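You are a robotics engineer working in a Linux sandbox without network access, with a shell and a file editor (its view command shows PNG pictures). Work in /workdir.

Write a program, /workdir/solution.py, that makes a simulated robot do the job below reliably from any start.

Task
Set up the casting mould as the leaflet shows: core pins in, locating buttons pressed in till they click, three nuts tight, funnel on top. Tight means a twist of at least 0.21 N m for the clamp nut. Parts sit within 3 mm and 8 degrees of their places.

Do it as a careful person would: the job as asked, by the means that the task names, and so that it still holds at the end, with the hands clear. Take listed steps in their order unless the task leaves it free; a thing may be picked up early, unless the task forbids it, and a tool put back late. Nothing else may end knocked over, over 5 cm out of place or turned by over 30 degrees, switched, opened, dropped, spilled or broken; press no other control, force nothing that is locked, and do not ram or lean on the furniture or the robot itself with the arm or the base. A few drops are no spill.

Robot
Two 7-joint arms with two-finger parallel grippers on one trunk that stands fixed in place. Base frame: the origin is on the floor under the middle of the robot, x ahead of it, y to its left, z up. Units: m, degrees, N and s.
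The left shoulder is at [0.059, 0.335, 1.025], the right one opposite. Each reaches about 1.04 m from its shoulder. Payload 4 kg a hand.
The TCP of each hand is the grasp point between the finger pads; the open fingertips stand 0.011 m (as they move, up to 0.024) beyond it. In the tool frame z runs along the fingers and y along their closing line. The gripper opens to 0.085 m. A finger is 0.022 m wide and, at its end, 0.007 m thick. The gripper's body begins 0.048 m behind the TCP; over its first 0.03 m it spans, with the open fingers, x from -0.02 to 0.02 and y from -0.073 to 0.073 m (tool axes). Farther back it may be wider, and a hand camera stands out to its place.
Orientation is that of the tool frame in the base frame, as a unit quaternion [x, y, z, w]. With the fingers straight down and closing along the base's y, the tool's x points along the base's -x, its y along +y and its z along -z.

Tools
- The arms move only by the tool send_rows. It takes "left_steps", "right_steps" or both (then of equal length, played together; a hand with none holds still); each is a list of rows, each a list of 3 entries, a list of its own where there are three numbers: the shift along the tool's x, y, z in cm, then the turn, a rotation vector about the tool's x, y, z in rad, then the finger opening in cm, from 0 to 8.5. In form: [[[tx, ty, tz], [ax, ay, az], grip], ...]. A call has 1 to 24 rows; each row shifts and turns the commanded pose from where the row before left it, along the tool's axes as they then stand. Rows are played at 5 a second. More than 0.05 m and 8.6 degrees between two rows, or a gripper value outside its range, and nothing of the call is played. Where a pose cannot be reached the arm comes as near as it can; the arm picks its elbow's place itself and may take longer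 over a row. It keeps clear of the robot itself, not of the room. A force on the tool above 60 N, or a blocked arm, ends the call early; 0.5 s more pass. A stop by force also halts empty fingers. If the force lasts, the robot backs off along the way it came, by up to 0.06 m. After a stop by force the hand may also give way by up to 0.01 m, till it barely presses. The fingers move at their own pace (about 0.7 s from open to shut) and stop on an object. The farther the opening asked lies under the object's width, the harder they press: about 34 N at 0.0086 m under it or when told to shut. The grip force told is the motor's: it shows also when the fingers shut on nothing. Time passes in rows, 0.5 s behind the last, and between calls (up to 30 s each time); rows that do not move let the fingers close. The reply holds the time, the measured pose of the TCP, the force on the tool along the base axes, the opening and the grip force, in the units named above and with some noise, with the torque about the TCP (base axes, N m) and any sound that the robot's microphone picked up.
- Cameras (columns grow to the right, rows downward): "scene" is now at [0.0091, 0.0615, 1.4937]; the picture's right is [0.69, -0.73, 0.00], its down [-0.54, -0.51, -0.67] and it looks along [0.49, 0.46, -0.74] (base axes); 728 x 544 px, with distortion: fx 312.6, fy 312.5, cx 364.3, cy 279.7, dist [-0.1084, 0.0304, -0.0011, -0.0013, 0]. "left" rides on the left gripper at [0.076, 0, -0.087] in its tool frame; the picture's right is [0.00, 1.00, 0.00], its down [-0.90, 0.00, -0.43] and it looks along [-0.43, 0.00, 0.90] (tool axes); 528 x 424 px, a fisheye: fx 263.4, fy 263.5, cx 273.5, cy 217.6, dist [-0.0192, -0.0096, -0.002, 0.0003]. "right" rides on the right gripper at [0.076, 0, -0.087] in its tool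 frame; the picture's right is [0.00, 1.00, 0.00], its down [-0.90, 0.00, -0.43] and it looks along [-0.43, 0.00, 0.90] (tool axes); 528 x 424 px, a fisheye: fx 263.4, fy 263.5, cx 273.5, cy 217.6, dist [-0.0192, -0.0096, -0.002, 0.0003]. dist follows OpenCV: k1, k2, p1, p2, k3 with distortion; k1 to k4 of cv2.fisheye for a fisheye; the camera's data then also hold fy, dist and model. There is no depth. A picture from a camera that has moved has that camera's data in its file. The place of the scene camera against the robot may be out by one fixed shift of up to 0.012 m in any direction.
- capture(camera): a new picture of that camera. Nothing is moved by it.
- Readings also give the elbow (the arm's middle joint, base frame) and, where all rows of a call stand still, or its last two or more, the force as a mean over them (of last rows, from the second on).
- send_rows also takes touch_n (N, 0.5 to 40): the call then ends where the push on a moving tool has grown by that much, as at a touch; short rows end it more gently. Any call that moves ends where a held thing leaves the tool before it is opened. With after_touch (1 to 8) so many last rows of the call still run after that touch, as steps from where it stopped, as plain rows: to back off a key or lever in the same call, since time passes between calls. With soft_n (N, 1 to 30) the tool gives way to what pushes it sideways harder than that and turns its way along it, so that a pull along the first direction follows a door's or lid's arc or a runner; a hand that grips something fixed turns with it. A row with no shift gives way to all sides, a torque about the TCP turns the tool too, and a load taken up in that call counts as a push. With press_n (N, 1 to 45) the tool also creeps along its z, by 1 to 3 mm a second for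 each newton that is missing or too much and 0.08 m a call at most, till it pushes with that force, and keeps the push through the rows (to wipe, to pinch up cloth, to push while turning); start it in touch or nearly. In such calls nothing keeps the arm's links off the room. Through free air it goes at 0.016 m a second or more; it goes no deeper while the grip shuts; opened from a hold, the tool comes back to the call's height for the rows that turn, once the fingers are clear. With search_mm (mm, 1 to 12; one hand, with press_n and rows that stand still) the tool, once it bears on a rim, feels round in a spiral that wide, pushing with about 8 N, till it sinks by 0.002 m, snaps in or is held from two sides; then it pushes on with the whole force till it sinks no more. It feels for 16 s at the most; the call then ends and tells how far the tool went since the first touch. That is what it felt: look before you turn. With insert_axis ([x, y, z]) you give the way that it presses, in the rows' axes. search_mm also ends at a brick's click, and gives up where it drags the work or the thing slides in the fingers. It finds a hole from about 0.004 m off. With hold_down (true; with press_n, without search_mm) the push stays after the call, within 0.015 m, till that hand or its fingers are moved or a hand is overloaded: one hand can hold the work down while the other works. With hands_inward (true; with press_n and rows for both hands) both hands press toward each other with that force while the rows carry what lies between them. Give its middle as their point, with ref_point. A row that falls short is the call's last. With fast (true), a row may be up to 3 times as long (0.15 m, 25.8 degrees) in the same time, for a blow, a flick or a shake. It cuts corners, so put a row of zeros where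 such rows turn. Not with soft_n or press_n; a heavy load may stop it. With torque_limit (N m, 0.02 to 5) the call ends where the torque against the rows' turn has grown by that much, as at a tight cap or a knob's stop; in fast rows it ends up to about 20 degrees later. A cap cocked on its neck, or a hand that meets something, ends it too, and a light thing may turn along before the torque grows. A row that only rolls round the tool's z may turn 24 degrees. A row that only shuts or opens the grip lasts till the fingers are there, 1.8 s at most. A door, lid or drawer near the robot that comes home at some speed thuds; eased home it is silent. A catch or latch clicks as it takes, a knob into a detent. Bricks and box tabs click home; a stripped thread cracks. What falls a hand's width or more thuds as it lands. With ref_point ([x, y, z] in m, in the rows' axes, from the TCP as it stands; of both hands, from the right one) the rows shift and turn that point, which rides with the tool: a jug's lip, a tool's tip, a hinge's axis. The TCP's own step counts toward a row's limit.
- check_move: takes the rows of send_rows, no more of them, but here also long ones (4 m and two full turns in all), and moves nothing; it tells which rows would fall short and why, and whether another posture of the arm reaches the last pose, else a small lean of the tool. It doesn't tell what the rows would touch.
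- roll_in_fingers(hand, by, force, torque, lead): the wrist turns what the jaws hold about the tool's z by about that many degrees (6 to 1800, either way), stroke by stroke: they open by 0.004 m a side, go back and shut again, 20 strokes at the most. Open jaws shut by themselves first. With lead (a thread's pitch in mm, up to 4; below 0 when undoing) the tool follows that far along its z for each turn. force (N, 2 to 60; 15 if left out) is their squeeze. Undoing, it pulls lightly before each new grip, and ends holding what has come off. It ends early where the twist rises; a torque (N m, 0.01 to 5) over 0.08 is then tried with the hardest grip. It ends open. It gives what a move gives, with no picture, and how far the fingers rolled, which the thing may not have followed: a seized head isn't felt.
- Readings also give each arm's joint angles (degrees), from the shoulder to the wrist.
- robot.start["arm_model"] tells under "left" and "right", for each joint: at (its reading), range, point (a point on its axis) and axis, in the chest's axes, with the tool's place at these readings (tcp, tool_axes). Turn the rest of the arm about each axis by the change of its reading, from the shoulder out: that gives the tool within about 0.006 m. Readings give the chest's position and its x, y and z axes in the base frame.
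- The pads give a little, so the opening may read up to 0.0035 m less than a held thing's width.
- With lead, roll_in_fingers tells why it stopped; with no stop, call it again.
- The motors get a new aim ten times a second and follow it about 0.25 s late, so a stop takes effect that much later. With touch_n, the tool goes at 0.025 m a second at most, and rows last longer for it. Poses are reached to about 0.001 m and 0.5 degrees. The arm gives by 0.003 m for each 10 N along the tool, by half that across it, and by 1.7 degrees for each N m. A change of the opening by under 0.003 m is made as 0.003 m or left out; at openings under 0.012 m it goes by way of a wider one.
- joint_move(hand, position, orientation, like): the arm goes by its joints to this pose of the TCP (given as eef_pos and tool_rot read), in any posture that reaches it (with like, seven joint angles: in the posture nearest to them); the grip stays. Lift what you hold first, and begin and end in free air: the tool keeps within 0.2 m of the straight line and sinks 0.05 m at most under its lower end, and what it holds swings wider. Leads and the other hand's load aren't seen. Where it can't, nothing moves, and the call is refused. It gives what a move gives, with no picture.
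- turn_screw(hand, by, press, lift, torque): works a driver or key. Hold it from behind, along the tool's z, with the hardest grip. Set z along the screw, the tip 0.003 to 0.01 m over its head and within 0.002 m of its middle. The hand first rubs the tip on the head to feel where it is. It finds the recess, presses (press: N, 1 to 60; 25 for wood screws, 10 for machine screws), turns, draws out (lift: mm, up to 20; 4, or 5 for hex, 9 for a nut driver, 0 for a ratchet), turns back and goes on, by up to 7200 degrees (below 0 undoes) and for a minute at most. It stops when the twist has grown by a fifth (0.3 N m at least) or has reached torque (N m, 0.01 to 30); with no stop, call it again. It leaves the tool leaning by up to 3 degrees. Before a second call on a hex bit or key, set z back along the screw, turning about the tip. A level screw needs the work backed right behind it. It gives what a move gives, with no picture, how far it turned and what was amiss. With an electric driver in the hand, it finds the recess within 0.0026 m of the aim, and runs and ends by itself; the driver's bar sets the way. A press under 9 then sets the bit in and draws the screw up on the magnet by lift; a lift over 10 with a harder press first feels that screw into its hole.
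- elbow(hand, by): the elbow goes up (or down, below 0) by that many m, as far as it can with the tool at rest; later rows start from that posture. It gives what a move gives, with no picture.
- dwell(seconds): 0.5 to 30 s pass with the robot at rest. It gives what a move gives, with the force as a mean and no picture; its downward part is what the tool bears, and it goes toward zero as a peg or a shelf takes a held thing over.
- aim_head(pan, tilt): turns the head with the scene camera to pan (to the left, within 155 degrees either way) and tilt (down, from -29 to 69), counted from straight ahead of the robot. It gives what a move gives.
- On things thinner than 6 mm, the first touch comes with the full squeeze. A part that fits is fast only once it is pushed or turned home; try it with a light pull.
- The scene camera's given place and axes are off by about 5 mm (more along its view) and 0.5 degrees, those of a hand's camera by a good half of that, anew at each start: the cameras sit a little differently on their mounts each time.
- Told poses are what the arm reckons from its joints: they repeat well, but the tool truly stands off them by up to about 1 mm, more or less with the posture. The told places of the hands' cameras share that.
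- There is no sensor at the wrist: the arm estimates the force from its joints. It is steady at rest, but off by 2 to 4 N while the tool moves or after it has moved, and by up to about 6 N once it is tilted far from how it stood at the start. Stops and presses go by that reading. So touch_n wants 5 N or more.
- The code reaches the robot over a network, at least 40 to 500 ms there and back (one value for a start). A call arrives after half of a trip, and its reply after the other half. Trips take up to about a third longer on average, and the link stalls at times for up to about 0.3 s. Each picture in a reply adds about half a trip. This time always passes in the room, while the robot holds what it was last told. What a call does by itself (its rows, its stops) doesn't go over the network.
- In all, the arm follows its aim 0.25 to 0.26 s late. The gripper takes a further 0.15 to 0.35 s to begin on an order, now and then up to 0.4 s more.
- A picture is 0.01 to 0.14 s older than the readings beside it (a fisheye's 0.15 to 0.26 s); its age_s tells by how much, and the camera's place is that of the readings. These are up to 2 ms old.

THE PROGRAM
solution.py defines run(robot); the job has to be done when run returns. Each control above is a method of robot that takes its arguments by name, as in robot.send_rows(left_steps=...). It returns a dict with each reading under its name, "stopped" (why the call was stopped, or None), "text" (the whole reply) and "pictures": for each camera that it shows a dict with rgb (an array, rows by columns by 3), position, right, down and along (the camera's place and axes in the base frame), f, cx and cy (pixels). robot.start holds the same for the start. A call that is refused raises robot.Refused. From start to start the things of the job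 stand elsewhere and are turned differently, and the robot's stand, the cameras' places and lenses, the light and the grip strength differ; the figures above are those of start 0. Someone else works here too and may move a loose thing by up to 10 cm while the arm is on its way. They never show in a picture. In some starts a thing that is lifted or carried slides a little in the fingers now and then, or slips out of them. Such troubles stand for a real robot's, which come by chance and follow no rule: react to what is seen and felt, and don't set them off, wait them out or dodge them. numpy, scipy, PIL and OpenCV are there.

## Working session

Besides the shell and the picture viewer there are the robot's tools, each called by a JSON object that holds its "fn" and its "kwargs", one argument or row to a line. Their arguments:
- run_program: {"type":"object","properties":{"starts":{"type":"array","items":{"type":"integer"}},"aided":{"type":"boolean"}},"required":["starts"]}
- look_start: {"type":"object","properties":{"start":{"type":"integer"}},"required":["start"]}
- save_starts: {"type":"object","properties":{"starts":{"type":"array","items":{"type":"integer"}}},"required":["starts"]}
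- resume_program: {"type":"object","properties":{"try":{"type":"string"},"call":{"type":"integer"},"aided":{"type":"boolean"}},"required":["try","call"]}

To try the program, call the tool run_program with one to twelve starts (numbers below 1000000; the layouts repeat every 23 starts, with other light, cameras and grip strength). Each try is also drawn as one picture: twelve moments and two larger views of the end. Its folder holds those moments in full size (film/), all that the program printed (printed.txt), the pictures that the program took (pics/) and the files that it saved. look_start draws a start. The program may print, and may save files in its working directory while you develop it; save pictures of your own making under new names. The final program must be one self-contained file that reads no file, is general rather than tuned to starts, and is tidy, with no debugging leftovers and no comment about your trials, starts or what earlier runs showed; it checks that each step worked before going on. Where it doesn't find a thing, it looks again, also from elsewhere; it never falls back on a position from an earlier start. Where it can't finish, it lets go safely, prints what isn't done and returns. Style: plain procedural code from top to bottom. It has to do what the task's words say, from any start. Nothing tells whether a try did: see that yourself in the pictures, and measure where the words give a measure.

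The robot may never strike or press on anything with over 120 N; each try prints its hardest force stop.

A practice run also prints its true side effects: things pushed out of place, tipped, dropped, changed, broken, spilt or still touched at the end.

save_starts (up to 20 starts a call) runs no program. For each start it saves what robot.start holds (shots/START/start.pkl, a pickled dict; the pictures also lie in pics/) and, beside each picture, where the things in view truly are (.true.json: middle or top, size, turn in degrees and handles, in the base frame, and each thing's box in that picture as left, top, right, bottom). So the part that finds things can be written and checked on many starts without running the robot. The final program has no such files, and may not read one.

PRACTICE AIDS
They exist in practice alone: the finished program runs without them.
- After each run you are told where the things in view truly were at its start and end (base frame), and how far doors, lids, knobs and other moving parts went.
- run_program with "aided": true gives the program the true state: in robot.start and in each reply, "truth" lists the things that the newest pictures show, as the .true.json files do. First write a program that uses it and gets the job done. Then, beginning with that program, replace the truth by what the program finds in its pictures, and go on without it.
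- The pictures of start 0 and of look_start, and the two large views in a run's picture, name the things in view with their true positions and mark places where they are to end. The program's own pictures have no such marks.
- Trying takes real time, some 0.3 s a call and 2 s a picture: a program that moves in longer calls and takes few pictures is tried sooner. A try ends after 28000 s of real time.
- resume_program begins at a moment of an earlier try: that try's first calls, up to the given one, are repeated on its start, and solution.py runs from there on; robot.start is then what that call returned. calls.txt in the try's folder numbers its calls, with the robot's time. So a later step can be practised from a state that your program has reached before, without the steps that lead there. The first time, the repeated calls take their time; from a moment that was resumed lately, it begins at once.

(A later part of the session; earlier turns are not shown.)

```bash
cd /workdir; cat src/10_base* src/20_arm* src/30_room* src/40_move*
```

```text
"""Sets up the casting mould in the leaflet's order.

Lengths are in m and angles in degrees. A hand pose is [x, y, z, yaw, tilt]: the hand camera looks along
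yaw, the fingers lean that way by tilt, and they always close along a level line.
"""
import heapq
from contextlib import suppress
from functools import lru_cache
from itertools import combinations, islice, product
from types import SimpleNamespace as Record

import cv2
import numpy as np
from scipy.spatial.transform import Rotation

HANDS = ("left", "right")
UP = np.array([0.0, 0.0, 1.0])
WIDE = 0.085
STEPS = {"lower": 1, "pin": 3, "button": 3, "upper": 1, "plate": 1, "nut": 3, "funnel": 1}

W = Record()  # the robot, its latest readings and all that is known of the bench


class Trouble(Exception):
    """A step did not work; the caller looks again and retries."""


# ---------------------------------------------------------------- geometry

def wrap(angle, period=360.0):
    return (angle + period / 2) % period - period / 2


def heading(angle):
    a = np.radians(angle)
    return np.stack([np.cos(a), np.sin(a), np.zeros_like(a)], -1)


def bearing(v):
    return np.degrees(np.arctan2(v[1], v[0]))


def gap(a, b):
    return float(np.hypot(a[0] - b[0], a[1] - b[1]))


def unit(v):
    return v / (np.linalg.norm(v, axis=-1, keepdims=True) + 1e-12)


def turn_z(angle):
    c, s = np.cos(np.radians(angle)), np.sin(np.radians(angle))
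    return np.array([[c, -s, 0], [s, c, 0], [0, 0, 1]])


def turn_y(angle):
    c, s = np.cos(np.radians(angle)), np.sin(np.radians(angle))
    return np.array([[c, 0, s], [0, 1, 0], [-s, 0, c]])


def turn_by(rotvec):
    return cv2.Rodrigues(np.array(rotvec, float))[0]


def tool_axes(pose):
    return turn_z(pose[3]) @ turn_y(180 - pose[4])


def yaw_and_tilt(axes):
    yaw = bearing(axes[:, 1]) - 90
    return yaw, np.degrees(np.arctan2(axes[:, 2] @ heading(yaw), -axes[2, 2]))


def shifted(pose, by):
    return np.r_[pose[:3] + by, pose[3:]]


# ---------------------------------------------------------------- the arm's reach

def read_arm(hand):
    """Link lengths, shoulder and joint signs from the robot's own model."""
    model = W.robot.start["arm_model"][hand]
    points, axes = np.array(model["point"]), np.array(model["axis"])
    links = [UP, points[3] - points[1], points[5] - points[3], np.array(model["tcp"]) - points[5]]
    return Record(shoulder=np.r_[points[0, :2], points[1, 2]] + W.robot.start["chest position"],
                  lengths=[np.linalg.norm(link) for link in links[1:]],
                  signs=[np.sign(axes[2 * i] @ links[i]) for i in range(4)],
                  opening=WIDE, command=None, camera_fix=np.zeros(6), held=None)


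def posture(hand, pose):
    """Joint angles, elbow and wrist with the elbow up, and how near the arm is to a limit (1 = at it)."""
    arm = W.arms[hand]
    upper, fore, tool = arm.lengths
    axes = tool_axes(pose)
    wrist = pose[:3] - tool * axes[:, 2]
    to_wrist = wrist - arm.shoulder
    span, level, swing = np.linalg.norm(to_wrist), np.hypot(*to_wrist[:2]), bearing(to_wrist)
    bend = np.arccos(np.clip((span ** 2 - upper ** 2 - fore ** 2) / (2 * upper * fore), -1, 1))
    lean = np.arctan2(level, to_wrist[2]) - np.arctan2(fore * np.sin(bend), upper + fore * np.cos(bend))
    lean, bend = np.degrees([lean, bend])
    elbow = arm.shoulder + upper * turn_z(swing) @ turn_y(lean)[:, 2]
    m = turn_y(-lean - bend) @ turn_z(-swing) @ axes
    twist, nod = bearing(m[:, 2]), np.degrees(np.arccos(np.clip(m[2, 2], -1, 1)))
    roll = np.degrees(np.arctan2(-m[2, 1], m[2, 0]))
    s = arm.signs
    joints = np.array([s[0] * swing, lean, 0, bend, s[2] * twist, nod, s[3] * roll])
    strain = max(abs(span - 0.5) / 0.222, abs(nod - 66) / 47, abs(twist) / 115, abs(roll) / 164,
                 abs(swing) / 140, 0.19 / max(level, 0.01))
    return Record(joints=joints, elbow=elbow, wrist=wrist, strain=strain)


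def unwound(hand, pose, roll=None):
    """The pose with its yaw in the full turn that has the wrist at about that roll, or well away from its stops."""
    if roll is None:
        roll = posture(hand, pose).joints[6]
    middle = bearing(pose[:3] - W.arms[hand].shoulder) + 180 - roll * W.arms[hand].signs[3]
    return np.r_[pose[:3], middle + wrap(pose[3] - middle), pose[4]]


# ---------------------------------------------------------------- keeping clear of things

def tip_reach(opening):
    """How far the fingertips stand beyond the TCP; they swing forward as they shut."""
    return np.sqrt(0.0575 ** 2 - (opening / 2 - 0.0057) ** 2) - 0.0332


@lru_cache(maxsize=None)
def hand_balls(opening):
    """The hand as balls [x, y, z, radius] in the tool frame; the first 48 are the two pads."""
    half, tip = opening * 500, tip_reach(opening) * 1000
    outer = 63 - 8 * (1 - opening / WIDE)
    finger = [(x, half + 3.5, tip - 3.5 - 4.4 * k, 3.5) for x in (-7.8, 0, 7.8) for k in range(8)]
    links = [(x, half + 8.5, tip - 11 - 6 * k, 5) for x in (-3, 3) for k in range(6)]
    links += [(x, half + y, tip - z, 7) for x in (-6.5, 6.5) for y, z in ((8, 44), (16, 47), (25, 50))]
    for s in np.linspace(0.17, 1, 6):
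        links.append((0, (half + 25) * (1 - s) + outer * s, (tip - 50) * (1 - s) - (70 + half * 0.45) * s, 9))
        links += [(x, (half + 7.5) * (1 - s) + 13 * s, (tip - 48) * (1 - s) - 78 * s, 7) for x in (-12.5, 12.5)]
    links += [(0, 20, -70, 20), (0, 40, -86, 16), (-38, 8, -96, 16), (-38, 8, -112, 16), (50, 26, -155, 25)]
    body = [(0, 0, -68, 20), (80, 0, -98, 20), (55, 0, -112, 12), (50, 0, -155, 25)]
    body += [(x, y, -110, 14) for x, y, _ in 25 * heading(np.arange(0, 360, 45))]
    body += [(0, 0, -z, 41 if z < 200 else 49) for z in range(135, 320, 30)]
    mirror = np.array([1, -1, 1, 1])
    return np.vstack([finger, finger * mirror, links, links * mirror, body]) / 1000


def post(centre, radius, top):
    return [centre[0], centre[1], 0, 0, 0, radius, top]


def block(centre, yaw, half_length, half_width, top):
    return [centre[0], centre[1], yaw, half_length, half_width, 0, top]


def distances(points, solids):
    """Distance from each point to the nearest of the upright solids made by post() and block()."""
    solids = np.asarray(solids)
    dx, dy = points[:, :1] - solids[:, 0], points[:, 1:2] - solids[:, 1]
    c, s = np.cos(np.radians(solids[:, 2])), np.sin(np.radians(solids[:, 2]))
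    u, v = np.abs(dx * c + dy * s) - solids[:, 3], np.abs(dy * c - dx * s) - solids[:, 4]
    side = np.hypot(np.maximum(u, 0), np.maximum(v, 0)) + np.minimum(np.maximum(u, v), 0) - solids[:, 5]
    above = points[:, 2:] - solids[:, 6]
    return (np.hypot(np.maximum(side, 0), np.maximum(above, 0)) + np.minimum(np.maximum(side, above), 0)).min(1)


def clearance(hand, pose, balls, solids):
    """Least distance of hand, load and forearm from the solids; -1 if the pose is out of reach."""
    arm = posture(hand, pose)
    if arm.strain > 1:
        return -1.0
    forearm = np.linspace(arm.wrist, arm.elbow, 5)
    points = np.vstack([balls[:, :3] @ tool_axes(pose).T + pose[:3], forearm])
    return float((distances(points, solids) - np.r_[balls[:, 3], [0.06] * 5]).min())


def effort(a, b):
    return np.linalg.norm(a[:3] - b[:3]) + 0.0012 * abs(a[3] - b[3]) + 0.002 * abs(a[4] - b[4])


def find_way(hand, start, goal, balls, solids, margin=0.012):
    """The shortest chain of straight moves that stays in reach and clear, or None. A load is kept low and over the bench."""
    shoulder = W.arms[hand].shoulder
    nodes = [start, goal]
    tilts = {start[4], goal[4]} | (set() if W.arms[hand].held else {0.0})
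    for end in (start, goal):
        inward = heading(bearing(shoulder - end[:3]))
        for lift in (0.0, 0.03, 0.07, 0.12, 0.2, 0.3):
            for pull in (-0.1, 0.0, 0.04, 0.1, 0.22):
                nodes += [np.r_[end[:3] + lift * UP + pull * inward, end[3], tilt] for tilt in tilts]
    nodes = nodes[:2] + [n for n in nodes[2:] if clearance(hand, n, balls, solids) > margin]
    tolls = [0.03 + (2 * max(n[2] - start[2], 0) + 0.3 * ~on_bench(n[:3], 0.06) if W.arms[hand].held else 0) for n in nodes]
    ends = [(end, clearance(hand, end, balls, solids)) for end in (start, goal)]

    def free(a, b):
        count = int(effort(a, b) / 0.012) + 2
        for s in sorted(np.linspace(0, 1, count + 1)[1:-1], key=lambda s: abs(s - 0.5)):
            pose = a + s * (b - a)
            need = min([margin] + [room - 0.001 + 0.15 * effort(np.r_[pose[:2], end[2], pose[3:]], end) for end, room in ends])
            if clearance(hand, pose, balls, solids) < need:
                return False
        return True

    ways, offers = {}, [(0.0, 0.0, 0, [])]
    for _ in range(1500):
        if not offers:
            break
        _, cost, i, before = heapq.heappop(offers)
        if i in ways or (before and not free(nodes[before[-1]], nodes[i])):
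            continue
        ways[i] = before + [i]
        if i == 1:
            return [nodes[k] for k in ways[i][1:]]
        for k, node in enumerate(nodes):
            if k not in ways:
                total = cost + effort(nodes[i], node) + tolls[k]
                heapq.heappush(offers, (total + 1.3 * effort(node, goal), total, k, ways[i]))
    return None


# ---------------------------------------------------------------- moving

def call(control, **arguments):
    try:
        reply = getattr(W.robot, control)(**arguments)
    except W.robot.Refused as refusal:
        raise Trouble("%s was refused: %s" % (control, refusal))
    W.now.update(reply)
    W.sounds += str(reply.get("heard", ""))
    return reply


def measured(hand):
    return np.array(W.now[hand + "_eef_pos"]), Rotation.from_quat(W.now[hand + "_tool_rot"]).as_matrix()


def width(hand):
    return W.now[hand + "_gripper_width"]


def where(hand):
    position, axes = measured(hand)
    return unwound(hand, np.r_[position, yaw_and_tilt(axes)], W.now[hand + "_joint angles"][6])


def rows_through(hand, poses, pace):
    """Rows that lead from the pose last commanded through the poses, pace metres a row at most."""
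    position, axes = W.arms[hand].command
    last, rows = np.r_[position, where(hand)[3:]], []
    for pose in poses:
        step = pose - last
        count = int(max(np.linalg.norm(step[:3]) / pace, np.hypot(*step[3:]) / min(8.0, 330 * pace))) + 1
        for k in range(1, count + 1):
            then = last + step * k / count
            turn = Rotation.from_matrix(axes.T @ tool_axes(then)).as_rotvec()
            rows.append([(100 * axes.T @ (then[:3] - position)).tolist(), turn.tolist(), 100 * W.arms[hand].opening])
            position, axes = then[:3], tool_axes(then)
        last = pose
    return rows


def play(hand, rows, goal=None, **options):
    """Plays the rows, which end at the goal unless they are stopped. Tells why they were stopped, if they were."""
    arm = W.arms[hand]
    rows = rows + [[[0, 0, 0], [0, 0, 0], 100 * arm.opening]] * 2
    for first in range(0, len(rows), 24):
        stopped = call("send_rows", **{hand + "_steps": rows[first:first + 24]}, **options)["stopped"]
        if stopped:
            break
    position, axes = arm.command = measured(hand)
    if goal and not stopped and np.linalg.norm(position - goal[0]) < 0.003 and np.abs(axes - goal[1]).max() < 0.03:
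        arm.command = goal
    if arm.held and not arm.opening and (width(hand) < 0.005 or "left the tool" in str(stopped)):
        raise Trouble("the %s slipped out of the fingers" % drop(hand).kind)
    return stopped


def follow(hand, poses, pace=0.04, **options):
    """Moves in straight lines through the poses."""
    return play(hand, rows_through(hand, poses, pace), (poses[-1][:3], tool_axes(poses[-1])), **options)


def lose(kind, place):
    """Lists a part as lying somewhere near the place."""
    thing = part(kind, np.r_[place[:2], W.top])
    thing.astray = True
    W.things.append(thing)
    return thing


def drop(hand):
    """Takes note that the held part has left the fingers."""
    arm = W.arms[hand]
    position, axes = measured(hand)
    held, arm.held = arm.held, None
    return lose(held.thing.kind, position + axes @ held.position)


def settle(hand, pose):
    """Goes to the pose and trims away what the joints' friction leaves. Tells whether that was all that held it back."""
    arm, trim = W.arms[hand], np.zeros(3)
    follow(hand, [pose], pace=0.02)
    for _ in range(4):
        position, axes = measured(hand)
        off, askew = position - pose[:3], Rotation.from_matrix(axes @ tool_axes(pose).T).as_rotvec()
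        trim += 0.6 * off
        if np.linalg.norm(trim) > 0.003 or (np.linalg.norm(off) < 0.0006 and np.linalg.norm(askew) < 0.004):
            break
        arm.command = (arm.command[0] + 0.6 * off, turn_by(0.6 * askew) @ arm.command[1])
        follow(hand, [pose])
    note("trim", trim, off)
    return np.linalg.norm(trim) <= 0.003


def set_opening(hand, opening):
    W.arms[hand].opening = opening
    call("send_rows", **{hand + "_steps": [[[0, 0, 0], [0, 0, 0], 100 * opening]]})


def swing_to(hand, pose):
    """Moves by the joints, into the elbow-up posture that the plans assume."""
    call("joint_move", hand=hand, position=pose[:3].tolist(), like=posture(hand, pose).joints.tolist(),
         orientation=Rotation.from_matrix(tool_axes(pose)).as_quat().tolist())
    W.arms[hand].command = measured(hand)


def lift_elbow(hand):
    """Brings the elbow back up to where the plans assume it, if it has swung aside."""
    if np.linalg.norm(W.now[hand + "_elbow"] - posture(hand, where(hand)).elbow) > 0.06:
        with suppress(Trouble):
            call("elbow", hand=hand, by=0.3)
            note("elbow", hand)


def rest_pose(hand):
    side = 1 if hand == "left" else -1
    place = W.arms[hand].shoulder + 0.36 * heading(40 * side) + 0.2 * UP
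    return unwound(hand, np.r_[place, -10 * side, 0])
```

```bash
cd /workdir; cat src/50_camera* src/60_shapes*
```

```text
# ---------------------------------------------------------------- cameras

def make_view(picture, hand=None, tool=None, opening=WIDE):
    """A picture with its lens and place; the pixels that the hand or the lens' rim hide are marked."""
    view = Record(hand=hand, lens=picture, rgb=picture["rgb"].astype(np.float32), channels={}, tool=tool,
                  told=(np.array(picture["position"], float),
                        np.array([picture["right"], picture["down"], picture["along"]], float).T))
    usable = np.ones(view.rgb.shape[:2], np.uint8)
    if hand:
        rows, columns = np.indices(usable.shape)
        usable[np.hypot(columns - columns.mean(), rows - rows.mean()) > 0.5 * usable.shape[1]] = 0
        balls = hand_balls(opening)
        balls = balls[balls[:, 2] > -0.09]
        centres = balls[:, :3] @ tool[1].T + tool[0]
        sizes = 1.1 * picture["f"] * balls[:, 3] / np.linalg.norm(centres - eye(view)[0], axis=1)
        for pixel, size in zip(project(view, centres), sizes):
            cv2.circle(usable, (round(pixel[0]), round(pixel[1])), round(size) + 3, 0, -1)
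    usable[:2] = usable[-2:] = usable[:, :2] = usable[:, -2:] = 0
    view.usable = usable
    return view


def capture(hand):
    """A picture from a hand's camera, once the arm has come to rest."""
    call("dwell", seconds=0.5)
    return make_view(W.robot.capture(camera=hand)["pictures"][hand], hand, measured(hand), width(hand))


def coarse(view):
    """The view at a quarter of its size, in which an outline may lie further from its edge."""
    lens = view.lens
    lens = {**lens, "f": lens["f"] / 4, "fy": lens["fy"] / 4, "cx": (lens["cx"] - 1.5) / 4, "cy": (lens["cy"] - 1.5) / 4}
    rgb = cv2.resize(view.rgb, None, fx=0.25, fy=0.25, interpolation=cv2.INTER_AREA)
    return Record(**{**vars(view), "lens": lens, "rgb": rgb, "usable": view.usable[2::4, 2::4].copy(), "channels": {}})


def eye(view, fix=None):
    """Place and axes of the camera, with the error of its mount taken out."""
    position, axes = view.told
    if fix is None and view.hand:
        fix = W.arms[view.hand].camera_fix
    return view.told if fix is None else (position + axes @ fix[:3], axes @ turn_by(fix[3:6]))


def lens_radius(lens, angle):
    """Distance from the picture's middle, in focal lengths, of a ray at this angle to the axis."""
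    k = lens["dist"]
    if lens["model"] == "fisheye":
        return angle * np.polyval([k[3], k[2], k[1], k[0], 1], angle ** 2)
    slope = np.tan(np.minimum(angle, 1.3))
    return slope * np.polyval([k[4], k[1], k[0], 1], slope ** 2)


def project(view, points):
    position, axes = eye(view)
    local = (points - position) @ axes
    aside = np.hypot(local[..., 0], local[..., 1]) + 1e-12
    lens = view.lens
    scale = lens_radius(lens, np.minimum(np.arctan2(aside, local[..., 2]), 1.5)) / aside
    return local[..., :2] * scale[..., None] * [lens["f"], lens["fy"]] + [lens["cx"], lens["cy"]]


def on_level(view, pixels, z, fix=None):
    """Where the rays through the pixels meet the level plane at height z."""
    lens = view.lens
    flat = (pixels - np.array([lens["cx"], lens["cy"]])) / [lens["f"], lens["fy"]]
    angles = np.linspace(0, 1.25, 500)
    angle = np.interp(np.linalg.norm(flat, axis=-1), lens_radius(lens, angles), angles)[..., None]
    position, axes = eye(view, fix)
    ray = np.concatenate([unit(flat) * np.sin(angle), np.cos(angle)], -1) @ axes.T
    return position + ray * ((z - position[2]) / np.minimum(ray[..., 2:], -1e-3))


def sample(image, pixels, method=cv2.INTER_LINEAR):
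    return cv2.remap(image, pixels.astype(np.float32), None, method)


def level_grid(centre, z, half, step):
    offsets = np.arange(-half, half, step)
    x, y = np.meshgrid(centre[0] + offsets, centre[1] + offsets)
    return np.stack([x, y, np.full_like(x, z)], -1)


def from_above(view, grid):
    """The picture laid onto a level grid, and which of its cells the picture shows."""
    pixels = project(view, grid)
    return sample(view.rgb, pixels, cv2.INTER_CUBIC), sample(view.usable, pixels, cv2.INTER_NEAREST) > 0


def blur(image, sigma):
    return cv2.GaussianBlur(np.asarray(image, np.float32), (0, 0), sigma)


def balance(view):
    """Scales the colours so that the grey bench top reads 1 in each."""
    colours, shown = from_above(view, level_grid(W.middle, W.top, 0.25, 0.005))
    colours = colours[shown] if shown.sum() > 200 else view.rgb[view.usable > 0]
    greyish = colours[np.ptp(colours, axis=1) < 0.3 * colours.max(1)]
    typical = np.median(greyish.mean(1))
    view.rgb = view.rgb / np.median(greyish[np.abs(greyish.mean(1) - typical) < 0.3 * typical], axis=0)
    view.rgb, view.channels = view.rgb.astype(np.float32), {}
    return view


def grain(view, grid, step):
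    """The bench's fine pattern as seen from above, and where there is nothing but that pattern."""
    colours, shown = from_above(view, grid)
    light = np.log(np.maximum(colours.mean(2), 0.05))
    pattern = blur(light, 0.0008 / step) - blur(light, 0.004 / step)
    smooth = blur(colours, 0.002 / step)
    plain = shown & (np.abs(pattern) < 0.2) & (np.ptp(smooth, axis=2) < 0.17 * smooth.mean(2))
    plain &= (smooth.mean(2) > 0.55) & (smooth.mean(2) < 1.35)
    size = int(0.008 / step) | 1
    return pattern, cv2.erode(plain.astype(np.uint8), np.ones((size, size))) > 0


def match_grain(views, step, reach):
    """For pairs of views, each view's number with the pixels at which it shows the same bench spots as the other."""
    grid = level_grid(W.middle, W.top, 0.42, step)
    grains = [grain(view, grid, step) for view in views]
    half, slack, matches = 14, int(reach / step) + 1, []
    spots = range(half + slack, len(grid) - half - slack, 2 * half - 6)
    for i, j in combinations(range(len(views)), 2):
        (first, first_plain), (second, second_plain) = grains[i], grains[j]
        pairs = []
        for row, column in product(spots, spots):
            patch = np.s_[row - half:row + half + 1, column - half:column + half + 1]
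            if not (first_plain[patch].all() and second_plain[patch].mean() > 0.9):
                continue
            around = second[row - half - slack:row + half + slack + 1, column - half - slack:column + half + slack + 1]
            likeness = cv2.matchTemplate(around, first[patch], cv2.TM_CCOEFF_NORMED)
            _, best, _, (x, y) = cv2.minMaxLoc(likeness)
            if best > 0.5 and 0 < x < 2 * slack and 0 < y < 2 * slack:
                shift = [x + peak(*likeness[y, x - 1:x + 2]) - slack, y + peak(*likeness[y - 1:y + 2, x]) - slack, 0]
                pairs.append([grid[row, column], grid[row, column] + step * np.array(shift)])
        if pairs:
            pairs = np.array(pairs)
            matches.append([(i, project(views[i], pairs[:, 0])), (j, project(views[j], pairs[:, 1]))])
    return matches


def peak(before, at, after):
    """Offset of a parabola's top from the middle of three samples."""
    return np.clip(0.5 * (before - after) / np.minimum(before - 2 * at + after, -1e-9), -1, 1)


def calibrate(views, step, reach, height_doubt=0.005):
    """Finds the bench's height and the cameras' mounting errors that make the views agree on the grain.

    The unknowns are the height, six for each camera's mount, and six for the small error of each view's pose.
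    """
    rows, misses = [], []
    for pair in match_grain(views, step, reach):
        row, miss = np.zeros((pair[0][1].size, 13 + 6 * len(views))), 0
        for sign, (k, pixels) in zip((1, -1), pair):
            view, fix = views[k], W.arms[views[k].hand].camera_fix
            spots = [on_level(view, pixels, W.top + d[0], fix + d[1:])[:, :2].ravel() for d in 1e-5 * np.eye(8, 7)]
            slopes = sign * (np.array(spots[:7]) - spots[7]).T / 1e-5
            row[:, 0] += slopes[:, 0]
            for first in (1 + 6 * HANDS.index(view.hand), 13 + 6 * k):
                row[:, first:first + 6] += slopes[:, 1:]
            miss -= sign * spots[7]
        rows.append(row)
        misses.append(miss)
    if sum(map(len, misses)) < 50:
        raise Trouble("too little of the bench top is seen to set the cameras by")
    rows, misses = np.vstack(rows), np.concatenate(misses)
    spread = np.r_[height_doubt, np.tile(np.repeat([0.002, 0.004], 3), 2), np.tile(np.repeat([0.0004, 0.0008], 3), len(views))]
    so_far = np.r_[0, W.arms["left"].camera_fix, W.arms["right"].camera_fix, np.zeros(6 * len(views))]
    change = np.zeros(len(spread))
    for scale in np.geomspace(reach, 0.25 * step, 8):
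        trust = 1 / (scale ** 2 + (misses - rows @ change) ** 2)
        change = np.linalg.solve(rows.T @ (rows * trust[:, None]) + np.diag(spread ** -2),
                                 rows.T @ (trust * misses) - so_far * spread ** -2)
    W.top += change[0]
    W.arms["left"].camera_fix += change[1:7]
    W.arms["right"].camera_fix += change[7:13]


# ---------------------------------------------------------------- the parts' shapes

STUD_CIRCLE, BUTTON_CIRCLE, PIN_CIRCLE = 0.064, 0.039, 0.0358
TABLE_TOP, STUD_TOP, HALF, PLATE, RACK_TOP = 0.014, 0.074, 0.016, 0.008, 0.016
SUNK = {"pin": 0.009, "button": 0.007, "funnel": 0.014}  # how deep a part sits in its hole
LEAFLET_WIDTH, LEAFLET_HEIGHT, LEAFLET_DEPTH = 0.42, 0.265, 0.134
THIRDS = np.array([0.0, 120.0, 240.0])
RACK_HOLES = np.array([[x, y, RACK_TOP] for y in (-0.021, 0.021) for x in (-0.045, 0, 0.045)])


def wall(centre, radius, low, high, hole=False, sign=1, arc=(0, 360)):
    """Points along an upright round wall: rows of x, y, low, high, outward x and y, sign of the contrast."""
    count = max(10, int(np.radians(arc[1] - arc[0]) * radius / 0.004))
    out = heading(arc[0] + (np.arange(count) + 0.5) * (arc[1] - arc[0]) / count)[:, :2]
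    return np.c_[centre[:2] + radius * out, np.tile([low, high], (count, 1)), -out if hole else out, [sign] * count]


def straight_wall(start, end, low, high):
    """Like wall(), for a flat face that has the part on its left."""
    count = int(gap(start, end) / 0.004)
    out = unit(np.array([end[1] - start[1], start[0] - end[0]]))
    return np.c_[np.linspace(start[:2], end[:2], count), np.tile([low, high, *out, 1], (count, 1))]


def holes(circle, first, radius, z, sign=1):
    return [wall(circle * heading(a), radius, z, z, True, sign) for a in first + THIRDS]


def lathe(*profile, at=(0, 0, 0)):
    """A convex turned piece from (radius, height) pairs in mm, from the bottom up."""
    profile = [(0, profile[0][1]), *profile, (0, profile[-1][1])]
    return Record(at=np.array(at, float), profile=np.array(profile) / 1000)


def shape(channel, radius, height, walls=(), pieces=(), sign=1, contrast=0.1, period=120, rests=()):
    """A turned part has no period; rests are the pitches at which it can lie when it does not stand."""
    hull = np.array([[radius, 0], [radius, height]]) if period else np.vstack([piece.profile for piece in pieces])
    return Record(channel=channel, radius=radius, height=height, pieces=pieces, sign=sign, contrast=contrast,
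                  period=period, rests=rests, hull=hull, walls=np.vstack(walls) if walls else np.zeros((0, 7)))


def plate_walls():
    walls = [wall(0 * UP, 0.0182, 0, PLATE, True)]
    for a in THIRDS:
        along, across = heading(a), 0.011 * heading(a + 90)
        walls += [wall(STUD_CIRCLE * along, 0.011, 0, PLATE, arc=(a - 90, a + 90)),
                  wall(STUD_CIRCLE * along, 0.0045, PLATE, PLATE, True),
                  wall(0 * UP, 0.031, 0, PLATE, arc=(a + 28, a + 92)),
                  straight_wall(0.033 * along - across, STUD_CIRCLE * along - across, 0, PLATE),
                  straight_wall(STUD_CIRCLE * along + across, 0.033 * along + across, 0, PLATE)]
    return walls


def rack_walls():
    corners = np.array([[1, 1], [-1, 1], [-1, -1], [1, -1], [1, 1]]) * [0.066, 0.036]
    return ([straight_wall(a, b, 0, RACK_TOP) for a, b in zip(corners, corners[1:])]
            + [wall(hole, 0.0047, RACK_TOP, RACK_TOP, True) for hole in RACK_HOLES])


def studs(lowest):
    return [lathe((4, 1000 * lowest), (4, 70), (3, 74), at=STUD_CIRCLE * heading(a)) for a in THIRDS]


SHAPES = {
    "table": shape("light", 0.08, TABLE_TOP, [wall(0 * UP, 0.08, TABLE_TOP, TABLE_TOP, sign=0)], studs(0.016),
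                   sign=0, contrast=0.05),
    "lower": shape("red", 0.075, HALF, [wall(0 * UP, 0.075, 0, HALF), wall(0 * UP, 0.0175, HALF, HALF, True),
                                        *holes(STUD_CIRCLE, 0, 0.0045, HALF), *holes(BUTTON_CIRCLE, 0, 0.0045, HALF),
                                        *holes(PIN_CIRCLE, 60, 0.0045, HALF)]),
    "upper": shape("dark", 0.075, HALF, [wall(0 * UP, 0.075, 0, HALF), wall(0 * UP, 0.0175, HALF, HALF, True, -1),
                                         *holes(STUD_CIRCLE, 0, 0.0045, HALF, -1),
                                         *holes(BUTTON_CIRCLE, 0, 0.0072, HALF, -1),
                                         *holes(PIN_CIRCLE, 60, 0.0072, HALF, -1)]),
    "plate": shape("blue", 0.075, PLATE, plate_walls()),
    "rack": shape("red", 0.077, RACK_TOP, rack_walls(), contrast=0.05, period=180),
    "funnel": shape("sharp", 0.027, 0.046, [wall(0 * UP, 0.0235, 0.046, 0.046, sign=0)],
                    [lathe((15, 0), (17, 3), (17, 14)), lathe((22, 14), (27, 22), (27, 46))],
                    sign=0, contrast=0.03, period=0, rests=(62, 90, 180)),
    "nut": shape("yellow", 0.015, 0.014, [wall(0 * UP, 0.0035, 0.014, 0.014, True)],
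                 [lathe((8, 0), (8, 5.5)), lathe((14.2, 5.5), (14.8, 6.1), (14.8, 13.4), (14.2, 14))],
                 period=0, rests=(42, 90, 180)),
    "pin": shape("yellow", 0.0065, 0.024, period=0, rests=(90, 180),
                 pieces=[lathe((2.4, 0), (3.7, 2), (3.7, 8.5)), lathe((5, 8.5), (6, 9.3), (6, 18.5), (4.3, 23.8))]),
    "button": shape("sharp", 0.0065, 0.0196, sign=0, contrast=0.02, period=0, rests=(90, 180),
                    pieces=[lathe((2.4, 0), (4.3, 2), (4.3, 7.1)), lathe((6.5, 7.1), (6.5, 16), (4, 19.6))]),
}


def part(kind, position, axes=None):
    """A part's origin is the middle of its underside, and its z points up when it stands as in the mould."""
    return Record(kind=kind, shape=SHAPES[kind], position=np.array(position, float), axes=np.eye(3) if axes is None else axes,
                  score=0.0, squash=0.0, seated=kind == "table", astray=False, handled=False, failures=0)


def middle(thing):
    return thing.position + thing.axes[:, 2] * thing.shape.height / 2


def yaw_of(thing):
    return bearing(thing.axes[:, 0])


def pitch_of(thing):
    return np.degrees(np.arccos(np.clip(thing.axes[2, 2], -1, 1)))


def lying(thing):
    """Whether a turned part is on its side or on its head."""
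    return not thing.shape.period and pitch_of(thing) > 25


def inverted(thing):
    return pitch_of(thing) > 155


def propped(thing):
    """Whether the part leans on something."""
    return min(abs(pitch_of(thing) - pitch) for pitch in (0, *thing.shape.rests)) > 4


def reach_of(thing, way):
    """The level of the part's highest (way 1) or lowest (way -1) point."""
    radius, height = thing.shape.hull.T
    return thing.position[2] + way * (way * height * thing.axes[2, 2] + radius * np.hypot(*thing.axes[2, :2])).max()


def underside(thing):
    return reach_of(thing, -1)


def waist(thing):
    """The middle of a turned part's widest stretch."""
    radius, height = thing.shape.hull.T
    return thing.position + height[radius == radius.max()].mean() * thing.axes[:, 2]


def small(thing):
    return thing.shape.radius < 0.01


def ring(thing):
    """Whether the part is one of the three that go over the studs."""
    return thing.kind in ("lower", "upper", "plate")


def rubber(thing):
    return thing.kind in ("lower", "upper")


def those(kind):
    return [thing for thing in W.things if thing.kind == kind]


def the(kind):
    if not those(kind):
        raise Trouble("the %s is not found" % kind)
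    return those(kind)[0]


def others(*skip):
    return [thing for thing in W.things if not any(thing is other for other in skip)]


def mould():
    return [thing for thing in W.things if thing.seated]
```

```bash
cd /workdir; cat src/65_fit*; cat src/75_look*
```

```text
# ---------------------------------------------------------------- fitting shapes to pictures

FAR = (16, 12, 8, 6, 4, 3, 2, 1.5, 1.5)  # shrinking search ranges in pixels, for a part that may be well off


def channel(view, name):
    """An image in which a part of that colour is brighter than what lies around it."""
    if name not in view.channels:
        red, green, blue = np.moveaxis(blur(view.rgb, 0.6), 2, 0)
        light = (red + green + blue) / 3
        yellow = ((red + green) / 2 - blue) / (light + 0.3)
        level = np.log(light + 0.1)
        view.channels[name] = {"red": red - (green + blue) / 2, "blue": blue - red, "yellow": yellow,
                               "light": level, "dark": -level, "sharp": blur(level, 0.7) - blur(level, 2.5)}[name]
    return view.channels[name]


def lathe_outline(piece, camera, creases):
    """Points and outward normals along the outline of a turned piece, all in the part's frame."""
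    camera = camera - piece.at
    radius, height = piece.profile.T
    slope = unit(np.c_[np.diff(height), -np.diff(radius)])

    def rim(k, angles):
        out = heading(angles)
        facing = [(slope[j, 0] * (out @ camera - radius[k]) + slope[j, 1] * (camera[2] - height[k])) for j in (k - 1, k)]
        normals = [slope[j, 0] * out + slope[j, 1] * UP for j in (k - 1, k)]
        seen = np.maximum(*facing) > 0 if creases and slope[k - 1] @ slope[k] < 0.2 else facing[0] * facing[1] < 0
        normal = np.cross(np.cross(UP, out), radius[k] * out + height[k] * UP - camera)
        normal *= np.sign((normal * (normals[0] + normals[1])).sum(1))[:, None]
        return np.c_[radius[k] * out + height[k] * UP, unit(normal)][seen]

    spacing = 0.0012 if radius.max() < 0.01 else 0.0025
    found = [rim(k, np.arange(0, 360, np.degrees(spacing / radius[k]))) for k in range(1, len(radius) - 1)]
    for k in range(1, len(radius) - 2):
        cosine = (radius[k] - slope[k, 1] * (camera[2] - height[k]) / slope[k, 0]) / np.hypot(*camera[:2])
        count = int(gap(piece.profile[k], piece.profile[k + 1]) / spacing)
        steps = piece.profile[k] + np.outer((np.arange(count) + 0.5) / max(count, 1), piece.profile[k + 1] - piece.profile[k])
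        for side in (-1, 1) if abs(cosine) < 1 else ():
            out = heading(bearing(camera) + side * np.degrees(np.arccos(cosine)))
            found.append(np.c_[steps[:, :1] * out + steps[:, 1:] * UP, np.tile(slope[k, 0] * out + slope[k, 1] * UP, (count, 1))])
    found = np.vstack(found)
    return found[:, :3] + piece.at, found[:, 3:]


def overlaps(piece, points, camera, beyond):
    """Which of the lines of sight pass through the piece, on their way to the points or up to that far beyond."""
    sight = unit(points - camera)
    centre = piece.at + piece.profile[:, 1].mean() * UP
    size = np.hypot(piece.profile[:, 0].max(), np.ptp(piece.profile[:, 1]) / 2)
    along = (sight @ (centre - camera))[:, None] + np.linspace(-size, size, 41)
    probes = camera + sight[:, None] * along[..., None] - piece.at
    allowed = np.interp(probes[..., 2], piece.profile[1:-1, 1], piece.profile[1:-1, 0], left=-1, right=-1)
    within = along < np.linalg.norm(points - camera, axis=1, keepdims=True) + beyond
    return (within & (np.hypot(probes[..., 0], probes[..., 1]) < allowed + 0.0003)).any(1)


def squashing(view, points):
    """The way that the points of a rubber part go as the fingers squash it."""
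    position, axes = view.tool
    return np.outer((position - points) @ axes[:, 1], axes[:, 1])


def outline(thing, view, solids=()):
    """The part's visible edges: points, their pixels, outward directions in the picture, signs of contrast."""
    form, position = thing.shape, eye(view)[0]
    camera = (position - thing.position) @ thing.axes
    walls = form.walls[(form.walls[:, 2] < form.walls[:, 3]) | (form.walls[:, 3] < camera[2])]
    seen = ((camera[:2] - walls[:, :2]) * walls[:, 4:6]).sum(1) > 0
    points = np.c_[walls[:, :2], np.where(seen, walls[:, 2], walls[:, 3])]
    out = np.c_[walls[:, 4:6], np.zeros(len(walls))]
    normals = unit(np.cross(np.cross(UP, out), points - camera))
    normals *= np.sign((normals * out).sum(1))[:, None]
    edges = [np.c_[points, normals, walls[:, 6]]]
    for piece in form.pieces:
        points, normals = lathe_outline(piece, camera, form.sign == 0)
        free = np.ones(len(points), bool)
        for other in form.pieces:
            if other is not piece and gap(other.at, piece.at) < 0.001:
                free &= ~overlaps(other, points, camera, form.sign)
        edges.append(np.c_[points, normals, np.full(len(points), form.sign)][free])
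    edges = np.vstack(edges)
    points, normals = edges[:, :3] @ thing.axes.T + thing.position, edges[:, 3:6] @ thing.axes.T
    points += thing.squash * squashing(view, points)
    pixels = project(view, points)
    shown = sample(view.usable, pixels[None], cv2.INTER_NEAREST)[0] > 0
    near = [solid for solid in solids if gap(solid, thing.position) < 0.2 and solid[6] > points[:, 2].min()]
    if near:
        probes = points[:, None] + unit(position - points)[:, None] * np.arange(0.003, 0.1, 0.004)[:, None]
        shown &= distances(probes.reshape(-1, 3), near).reshape(len(points), -1).min(1) > 0.0007
    directions = unit(project(view, points + 0.0005 * normals) - pixels)
    return Record(points=points[shown], pixels=pixels[shown], directions=directions[shown], signs=edges[shown, 6],
                  share=shown.mean())


def edge_strength(view, thing, edges, pixels):
    """How sharply the part's colour ends at the pixels (any number of sets of them, in rows)."""
    image = channel(view, thing.shape.channel)

    def drop(directions):
        return sample(image, pixels - 0.7 * directions) - sample(image, pixels + 0.7 * directions)

    across = drop(edges.directions)
    if (edges.signs == 0).any():
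        across = np.where(edges.signs == 0, np.abs(across) - np.abs(drop(edges.directions[:, ::-1] * [1, -1])), across)
    return across * np.where(edges.signs < 0, -1, 1) / thing.shape.contrast


def moved(thing, shift, rotvec=(0, 0, 0), about=None):
    """A copy, shifted and turned about its middle or another point."""
    turn, centre = turn_by(rotvec), middle(thing) if about is None else about
    copy = Record(**vars(thing))
    copy.position, copy.axes = centre + shift + turn @ (thing.position - centre), turn @ thing.axes
    return copy


def search(thing, views, reach, step, turns=(0,), solids=()):
    """The best place for the part among level shifts within reach and the given turns.

    Its score tells how much of the outline lies on edges; the views may disagree by a step.
    """
    grid = level_grid([step / 2, step / 2], 0, reach + step / 2, step)
    shifts, best = grid.reshape(-1, 3), None
    for turn in turns:
        trial = moved(thing, 0, np.radians(turn) * UP)
        total, count = np.zeros(grid.shape[:2]), 20
        for view in views:
            edges = outline(trial, view, solids)
            if len(edges.points):
                slide = [(project(view, edges.points + 0.001 * axis) - edges.pixels) / 0.001 for axis in np.eye(3)[:2]]
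                pixels = edges.pixels + shifts[:, :1, None] * slide[0] + shifts[:, 1:2, None] * slide[1]
                scores = np.tanh(edge_strength(view, trial, edges, pixels)).sum(1).reshape(total.shape)
                total += (scores + cv2.dilate(scores, np.ones((3, 3)))) / 2
                count += len(edges.points)
        if best is None or total.max() / count > best.score:
            best = moved(trial, shifts[total.argmax()])
            best.score = total.max() / count
    return best


def refine(thing, views, freedom, solids=(), frame=np.eye(3), ranges=(4, 3, 2, 1.5, 1.5)):
    """Fits the part to the edges near it.

    freedom: how far it may shift along the frame's axes, turn about them and, if given, be squashed by the fingers.
    """
    freedom = np.maximum(np.r_[freedom[:3], np.radians(freedom[3:6]), sum(freedom[6:])], 1e-7)
    so_far = np.zeros(7)
    for reach in ranges:
        offsets = np.arange(-reach - 0.5, reach + 0.6, 0.5)
        rows, misses, weights = [], [], []
        for view in views:
            edges = outline(thing, view, solids)
            if len(edges.points) < 5:
                continue
            strength = edge_strength(view, thing, edges, edges.pixels + offsets[:, None, None] * edges.directions)
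            best = 1 + (strength * np.exp(-0.5 * (offsets[:, None] / reach) ** 2))[1:-1].argmax(0)
            around = [strength[best + k, np.arange(len(best))] for k in (-1, 0, 1)]
            misses.append(offsets[best] + 0.5 * peak(*around))
            weights.append(np.clip(around[1], 0, 1) ** 2 * (around[1] >= np.maximum(around[0], around[2])))
            pull = np.stack([((project(view, edges.points + 1e-4 * axis) - edges.pixels) * edges.directions).sum(1)
                             for axis in np.eye(3)], 1) / 1e-4
            rows.append(np.c_[pull @ frame, np.cross(edges.points - middle(thing), pull) @ frame,
                              (pull * squashing(view, edges.points)).sum(1)])
        if not rows:
            break
        rows, misses, weights, step = np.vstack(rows), np.concatenate(misses), np.concatenate(weights), np.zeros(7)
        for _ in range(4):
            trust = weights / (1 + ((misses - rows @ step) / (0.3 * reach)) ** 2)
            step = np.linalg.solve(rows.T @ (rows * trust[:, None]) + np.diag(freedom ** -2),
                                   rows.T @ (trust * misses) - so_far * freedom ** -2)
        so_far += step
        thing = moved(thing, frame @ step[:3], frame @ step[3:6])
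        thing.squash += step[6]
    scored = moved(thing, 0)
    scored.score = search(thing, views, 0.0004, 0.0004, solids=solids).score * resemblance(thing, views, solids)
    return scored


# ---------------------------------------------------------------- looking

CAMERA = np.array([0.076, 0.0, -0.087])


def balls_of(hand):
    arm = W.arms[hand]
    balls = hand_balls(min(arm.opening, WIDE) if arm.held is None else width(hand))
    return balls if arm.held is None else np.vstack([balls, arm.held.balls])


def travel(hand, goal):
    """Takes the hand to the pose by a clear way, after the other hand has made room."""
    for other in HANDS:
        if other != hand and gap(measured(other)[0], rest_pose(other)) > 0.05:
            go(other, rest_pose(other))
    go(hand, goal)


def go(hand, goal):
    here = where(hand)
    way = find_way(hand, here, unwound(hand, goal), balls_of(hand), solids())
    note("way", hand, way)
    if way is None:
        raise Trouble("no clear way for the %s hand" % hand)
    for start, end in zip([here] + way, way):
        for pose in np.linspace(start, end, int(abs(end[3] - start[3]) / 100) + 2)[1:]:
            stopped = follow(hand, [pose], pace=0.015 if W.arms[hand].held else 0.04)
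            if stopped or effort(where(hand), pose) > 0.012:
                raise Trouble("the %s hand did not get there: %s" % (hand, stopped or "it fell short"))
            lift_elbow(hand)


def in_sight(pose, target, around):
    camera = pose[:3] + tool_axes(pose) @ CAMERA
    return distances(np.linspace(target, camera, 40)[2:], around).min() > 0.004


def look_poses(hand, target, spot, around, hiding, tilts, prefer):
    """Clear poses that have the target at this spot of the tool frame, the handiest first."""
    here, balls, options = where(hand), balls_of(hand), []
    for yaw, tilt in product(range(0, 360, 15), tilts):
        pose = np.r_[0, 0, 0, yaw, tilt].astype(float)
        pose = unwound(hand, shifted(pose, target - tool_axes(pose) @ spot))
        strain = posture(hand, pose).strain
        if strain < 0.98:
            options.append((effort(here, pose) + 0.006 * abs(tilt) + max(strain - 0.85, 0) + prefer(pose), pose))
    return (pose for _, pose in sorted(options, key=lambda option: option[0])
            if clearance(hand, pose, balls, around) > 0.012 and in_sight(pose, target, hiding))


def look(hand, target, spot, hiding, earlier=(), tilts=(0, 15, 30, 45, -20)):
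    """A picture with the target at about that spot of the tool frame, from another side than the earlier ones."""
    def prefer(pose):
        sight = unit(pose[:3] + tool_axes(pose) @ CAMERA - target)
        return sum(2 * max(0, 0.55 - np.linalg.norm(sight - unit(eye(view)[0] - target))) for view in earlier)

    for farther in (0, 0.015, 0.035, 0.07, 0.14):
        for pose in islice(look_poses(hand, target, spot + farther * UP, solids(), hiding, tilts, prefer), 3):
            if find_way(hand, where(hand), pose, balls_of(hand), solids()):
                travel(hand, pose)
                return balance(capture(hand))
    raise Trouble("the %s hand cannot get a look" % hand)


def look_at(hand, thing, earlier=()):
    """A picture in which the part is as large as can be."""
    hiding = solids(thing, *[other for other in W.things if other.astray or (other.seated and thing.seated)])
    if small(thing):
        return look(hand, middle(thing) + 0.004 * UP, np.array([0.083, 0, -0.012]), hiding, earlier, (30, 20, 40, 0))
    spot = np.array([0.045, 0, 0.115] if thing.shape.period else [0.04, 0, 0.055])
    return look(hand, middle(thing) + 0.012 * UP, spot, hiding, earlier)


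def look_around(place):
    """Two pictures from well above that show all around the place."""
    views = []
    for _ in range(2):
        views.append(look(nearest_hand(place), np.r_[place[:2], W.top + 0.02], np.array([0.05, 0, 0.15]), furniture(), views))
    return views


def nearest_hand(place):
    return min(W.hands, key=lambda hand: gap(W.arms[hand].shoulder, place))


def scan():
    """Pictures of every stretch of the bench, from other sides than in the scan before."""
    bench, views = W.bench, []
    cells = np.array([[x * (1 if y else -1), y, 0] for y in (-1, 0, 1) for x in (-1, 0, 1)]) * np.r_[bench.half - 0.09, 0]
    spots = [spot for spot in cells @ turn_z(bench.yaw).T + bench.centre if on_bench(spot)]
    for hand, spot in product(W.hands[::-1], spots):
        if gap(W.arms[hand].shoulder, spot) < 0.08 + gap(W.arms[nearest_hand(spot)].shoulder, spot):
            with suppress(Trouble):
                views.append(look(hand, spot + 0.01 * UP, np.array([0.04, 0, 0.17]), furniture(), W.scanned))
    W.scanned = views
    return views


def overview(hand, askew):
    """Pictures of the whole bench from above the leaflet's height, with the hand turned that much further."""
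    shoulder = W.arms[hand].shoulder
    ahead, side = bearing(W.middle - shoulder), 1 if hand == "right" else -1
    poses = []
    for turn, tilt, back in ((35, 25, 0), (90, 10, 0.05), (270, 10, 0.05), (325, 25, 0)):
        place = shoulder + (np.clip(gap(W.middle, shoulder), 0.42, 0.5) - back) * heading(ahead)
        poses.append(unwound(hand, np.r_[place[:2], W.top + LEAFLET_HEIGHT + 0.055, ahead + side * (turn + askew * np.sign(180 - turn)), tilt]))
    views = []
    for pose in poses if effort(where(hand), poses[0]) < effort(where(hand), poses[-1]) else poses[::-1]:
        travel(hand, pose)
        views.append(capture(hand))
    return views


def find_station():
    """Where the job stands, by the red mould half as the head camera sees it."""
    pan, tilt = W.robot.start["head pan, tilt"]
    for turn, nod in ((0, 0), (30, 0), (-30, 0), (0, -15), (70, 0), (-70, 0), (110, 0), (-110, 0)):
        call("aim_head", pan=float(np.clip(pan + turn, -150, 150)), tilt=tilt + nod)
        place = red_disc(make_view(W.robot.capture(camera="scene")["pictures"]["scene"]))
        if place is not None and 0.5 < place[2] < 1.1 and gap(place, [0, 0]) < 1.1:
            return place
    raise Trouble("the mould is not in sight")


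def find_rack(views):
    found = spot_parts("rack", views, W.middle, 0.35, [])
    if not found:
        raise Trouble("the rack is not seen")
    return found[0]


def take_stock(views):
    """Finds all the loose parts anew; guesses beyond the number needed are kept as spares."""
    W.things, W.spares = mould() + those("rack"), []
    for kind in ("lower", "upper", "plate", "table", "funnel", "nut", "pin", "button"):
        wanted = STEPS.get(kind, 1) - len(those(kind))
        found = spot_parts(kind, views, W.bench.centre, 0.45, W.things) if wanted else []
        W.things, W.spares = W.things + found[:wanted], W.spares + found[wanted:]


def confirm(thing):
    """Fixes the place of a part by close pictures and lists it among the things. Tells whether it is there."""
    hand, views = nearest_hand(thing.position), []
    W.things.append(thing)
    with suppress(Trouble):
        for _ in range(3):
            views.append(look_at(hand, thing, views))
            if len(views) > small(thing):
                found = fit(thing, views, 0.009 if small(thing) else 0.012, others(thing))
                if any(np.linalg.norm(middle(found) - middle(other)) < 0.008 for other in others(thing) if small(other)):
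                    break
                if convincing(found) and (found.lead > 0.06 or len(views) == 3):
                    update(thing, found)
                    return True
                if len(views) == 2 and not convincing(found):
                    break
    W.things = others(thing)
    return False


def seek(thing):
    """The part, or one like it near where it was last known to be, with its place freshly fixed; or None."""
    if not thing.astray:
        W.things = others(thing)
        if confirm(thing):
            return thing
    views = look_around(thing.position)
    W.things = others(thing)
    return next(filter(confirm, spot_parts(thing.kind, views, thing.position, 0.14, W.things)[:2]), None)


def fetch(kind):
    """A loose part of the kind whose place is exactly known; one that has been worked on comes first."""
    loose = [thing for thing in those(kind) if not thing.seated]
    for thing in sorted(loose, key=lambda thing: (not thing.astray, thing.failures, not thing.handled, -thing.score)):
        found = seek(thing)
        if found:
            return found
    for spare in [spare for spare in W.spares if spare.kind == kind]:
        W.spares = [other for other in W.spares if other is not spare]
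        if confirm(spare):
            return spare
    take_stock(scan())
    raise Trouble("no loose %s was where it had been seen" % kind)


def update(thing, fitted):
    """Gives the thing its new place; the parts of the mould move as one."""
    turn, origin = turn_z(yaw_of(fitted) - yaw_of(thing)), thing.position
    for member in mould() if thing.seated else ():
        member.position, member.axes = fitted.position + turn @ (member.position - origin), turn @ member.axes
    thing.position, thing.axes, thing.score, thing.squash = fitted.position.copy(), fitted.axes, fitted.score, fitted.squash
```

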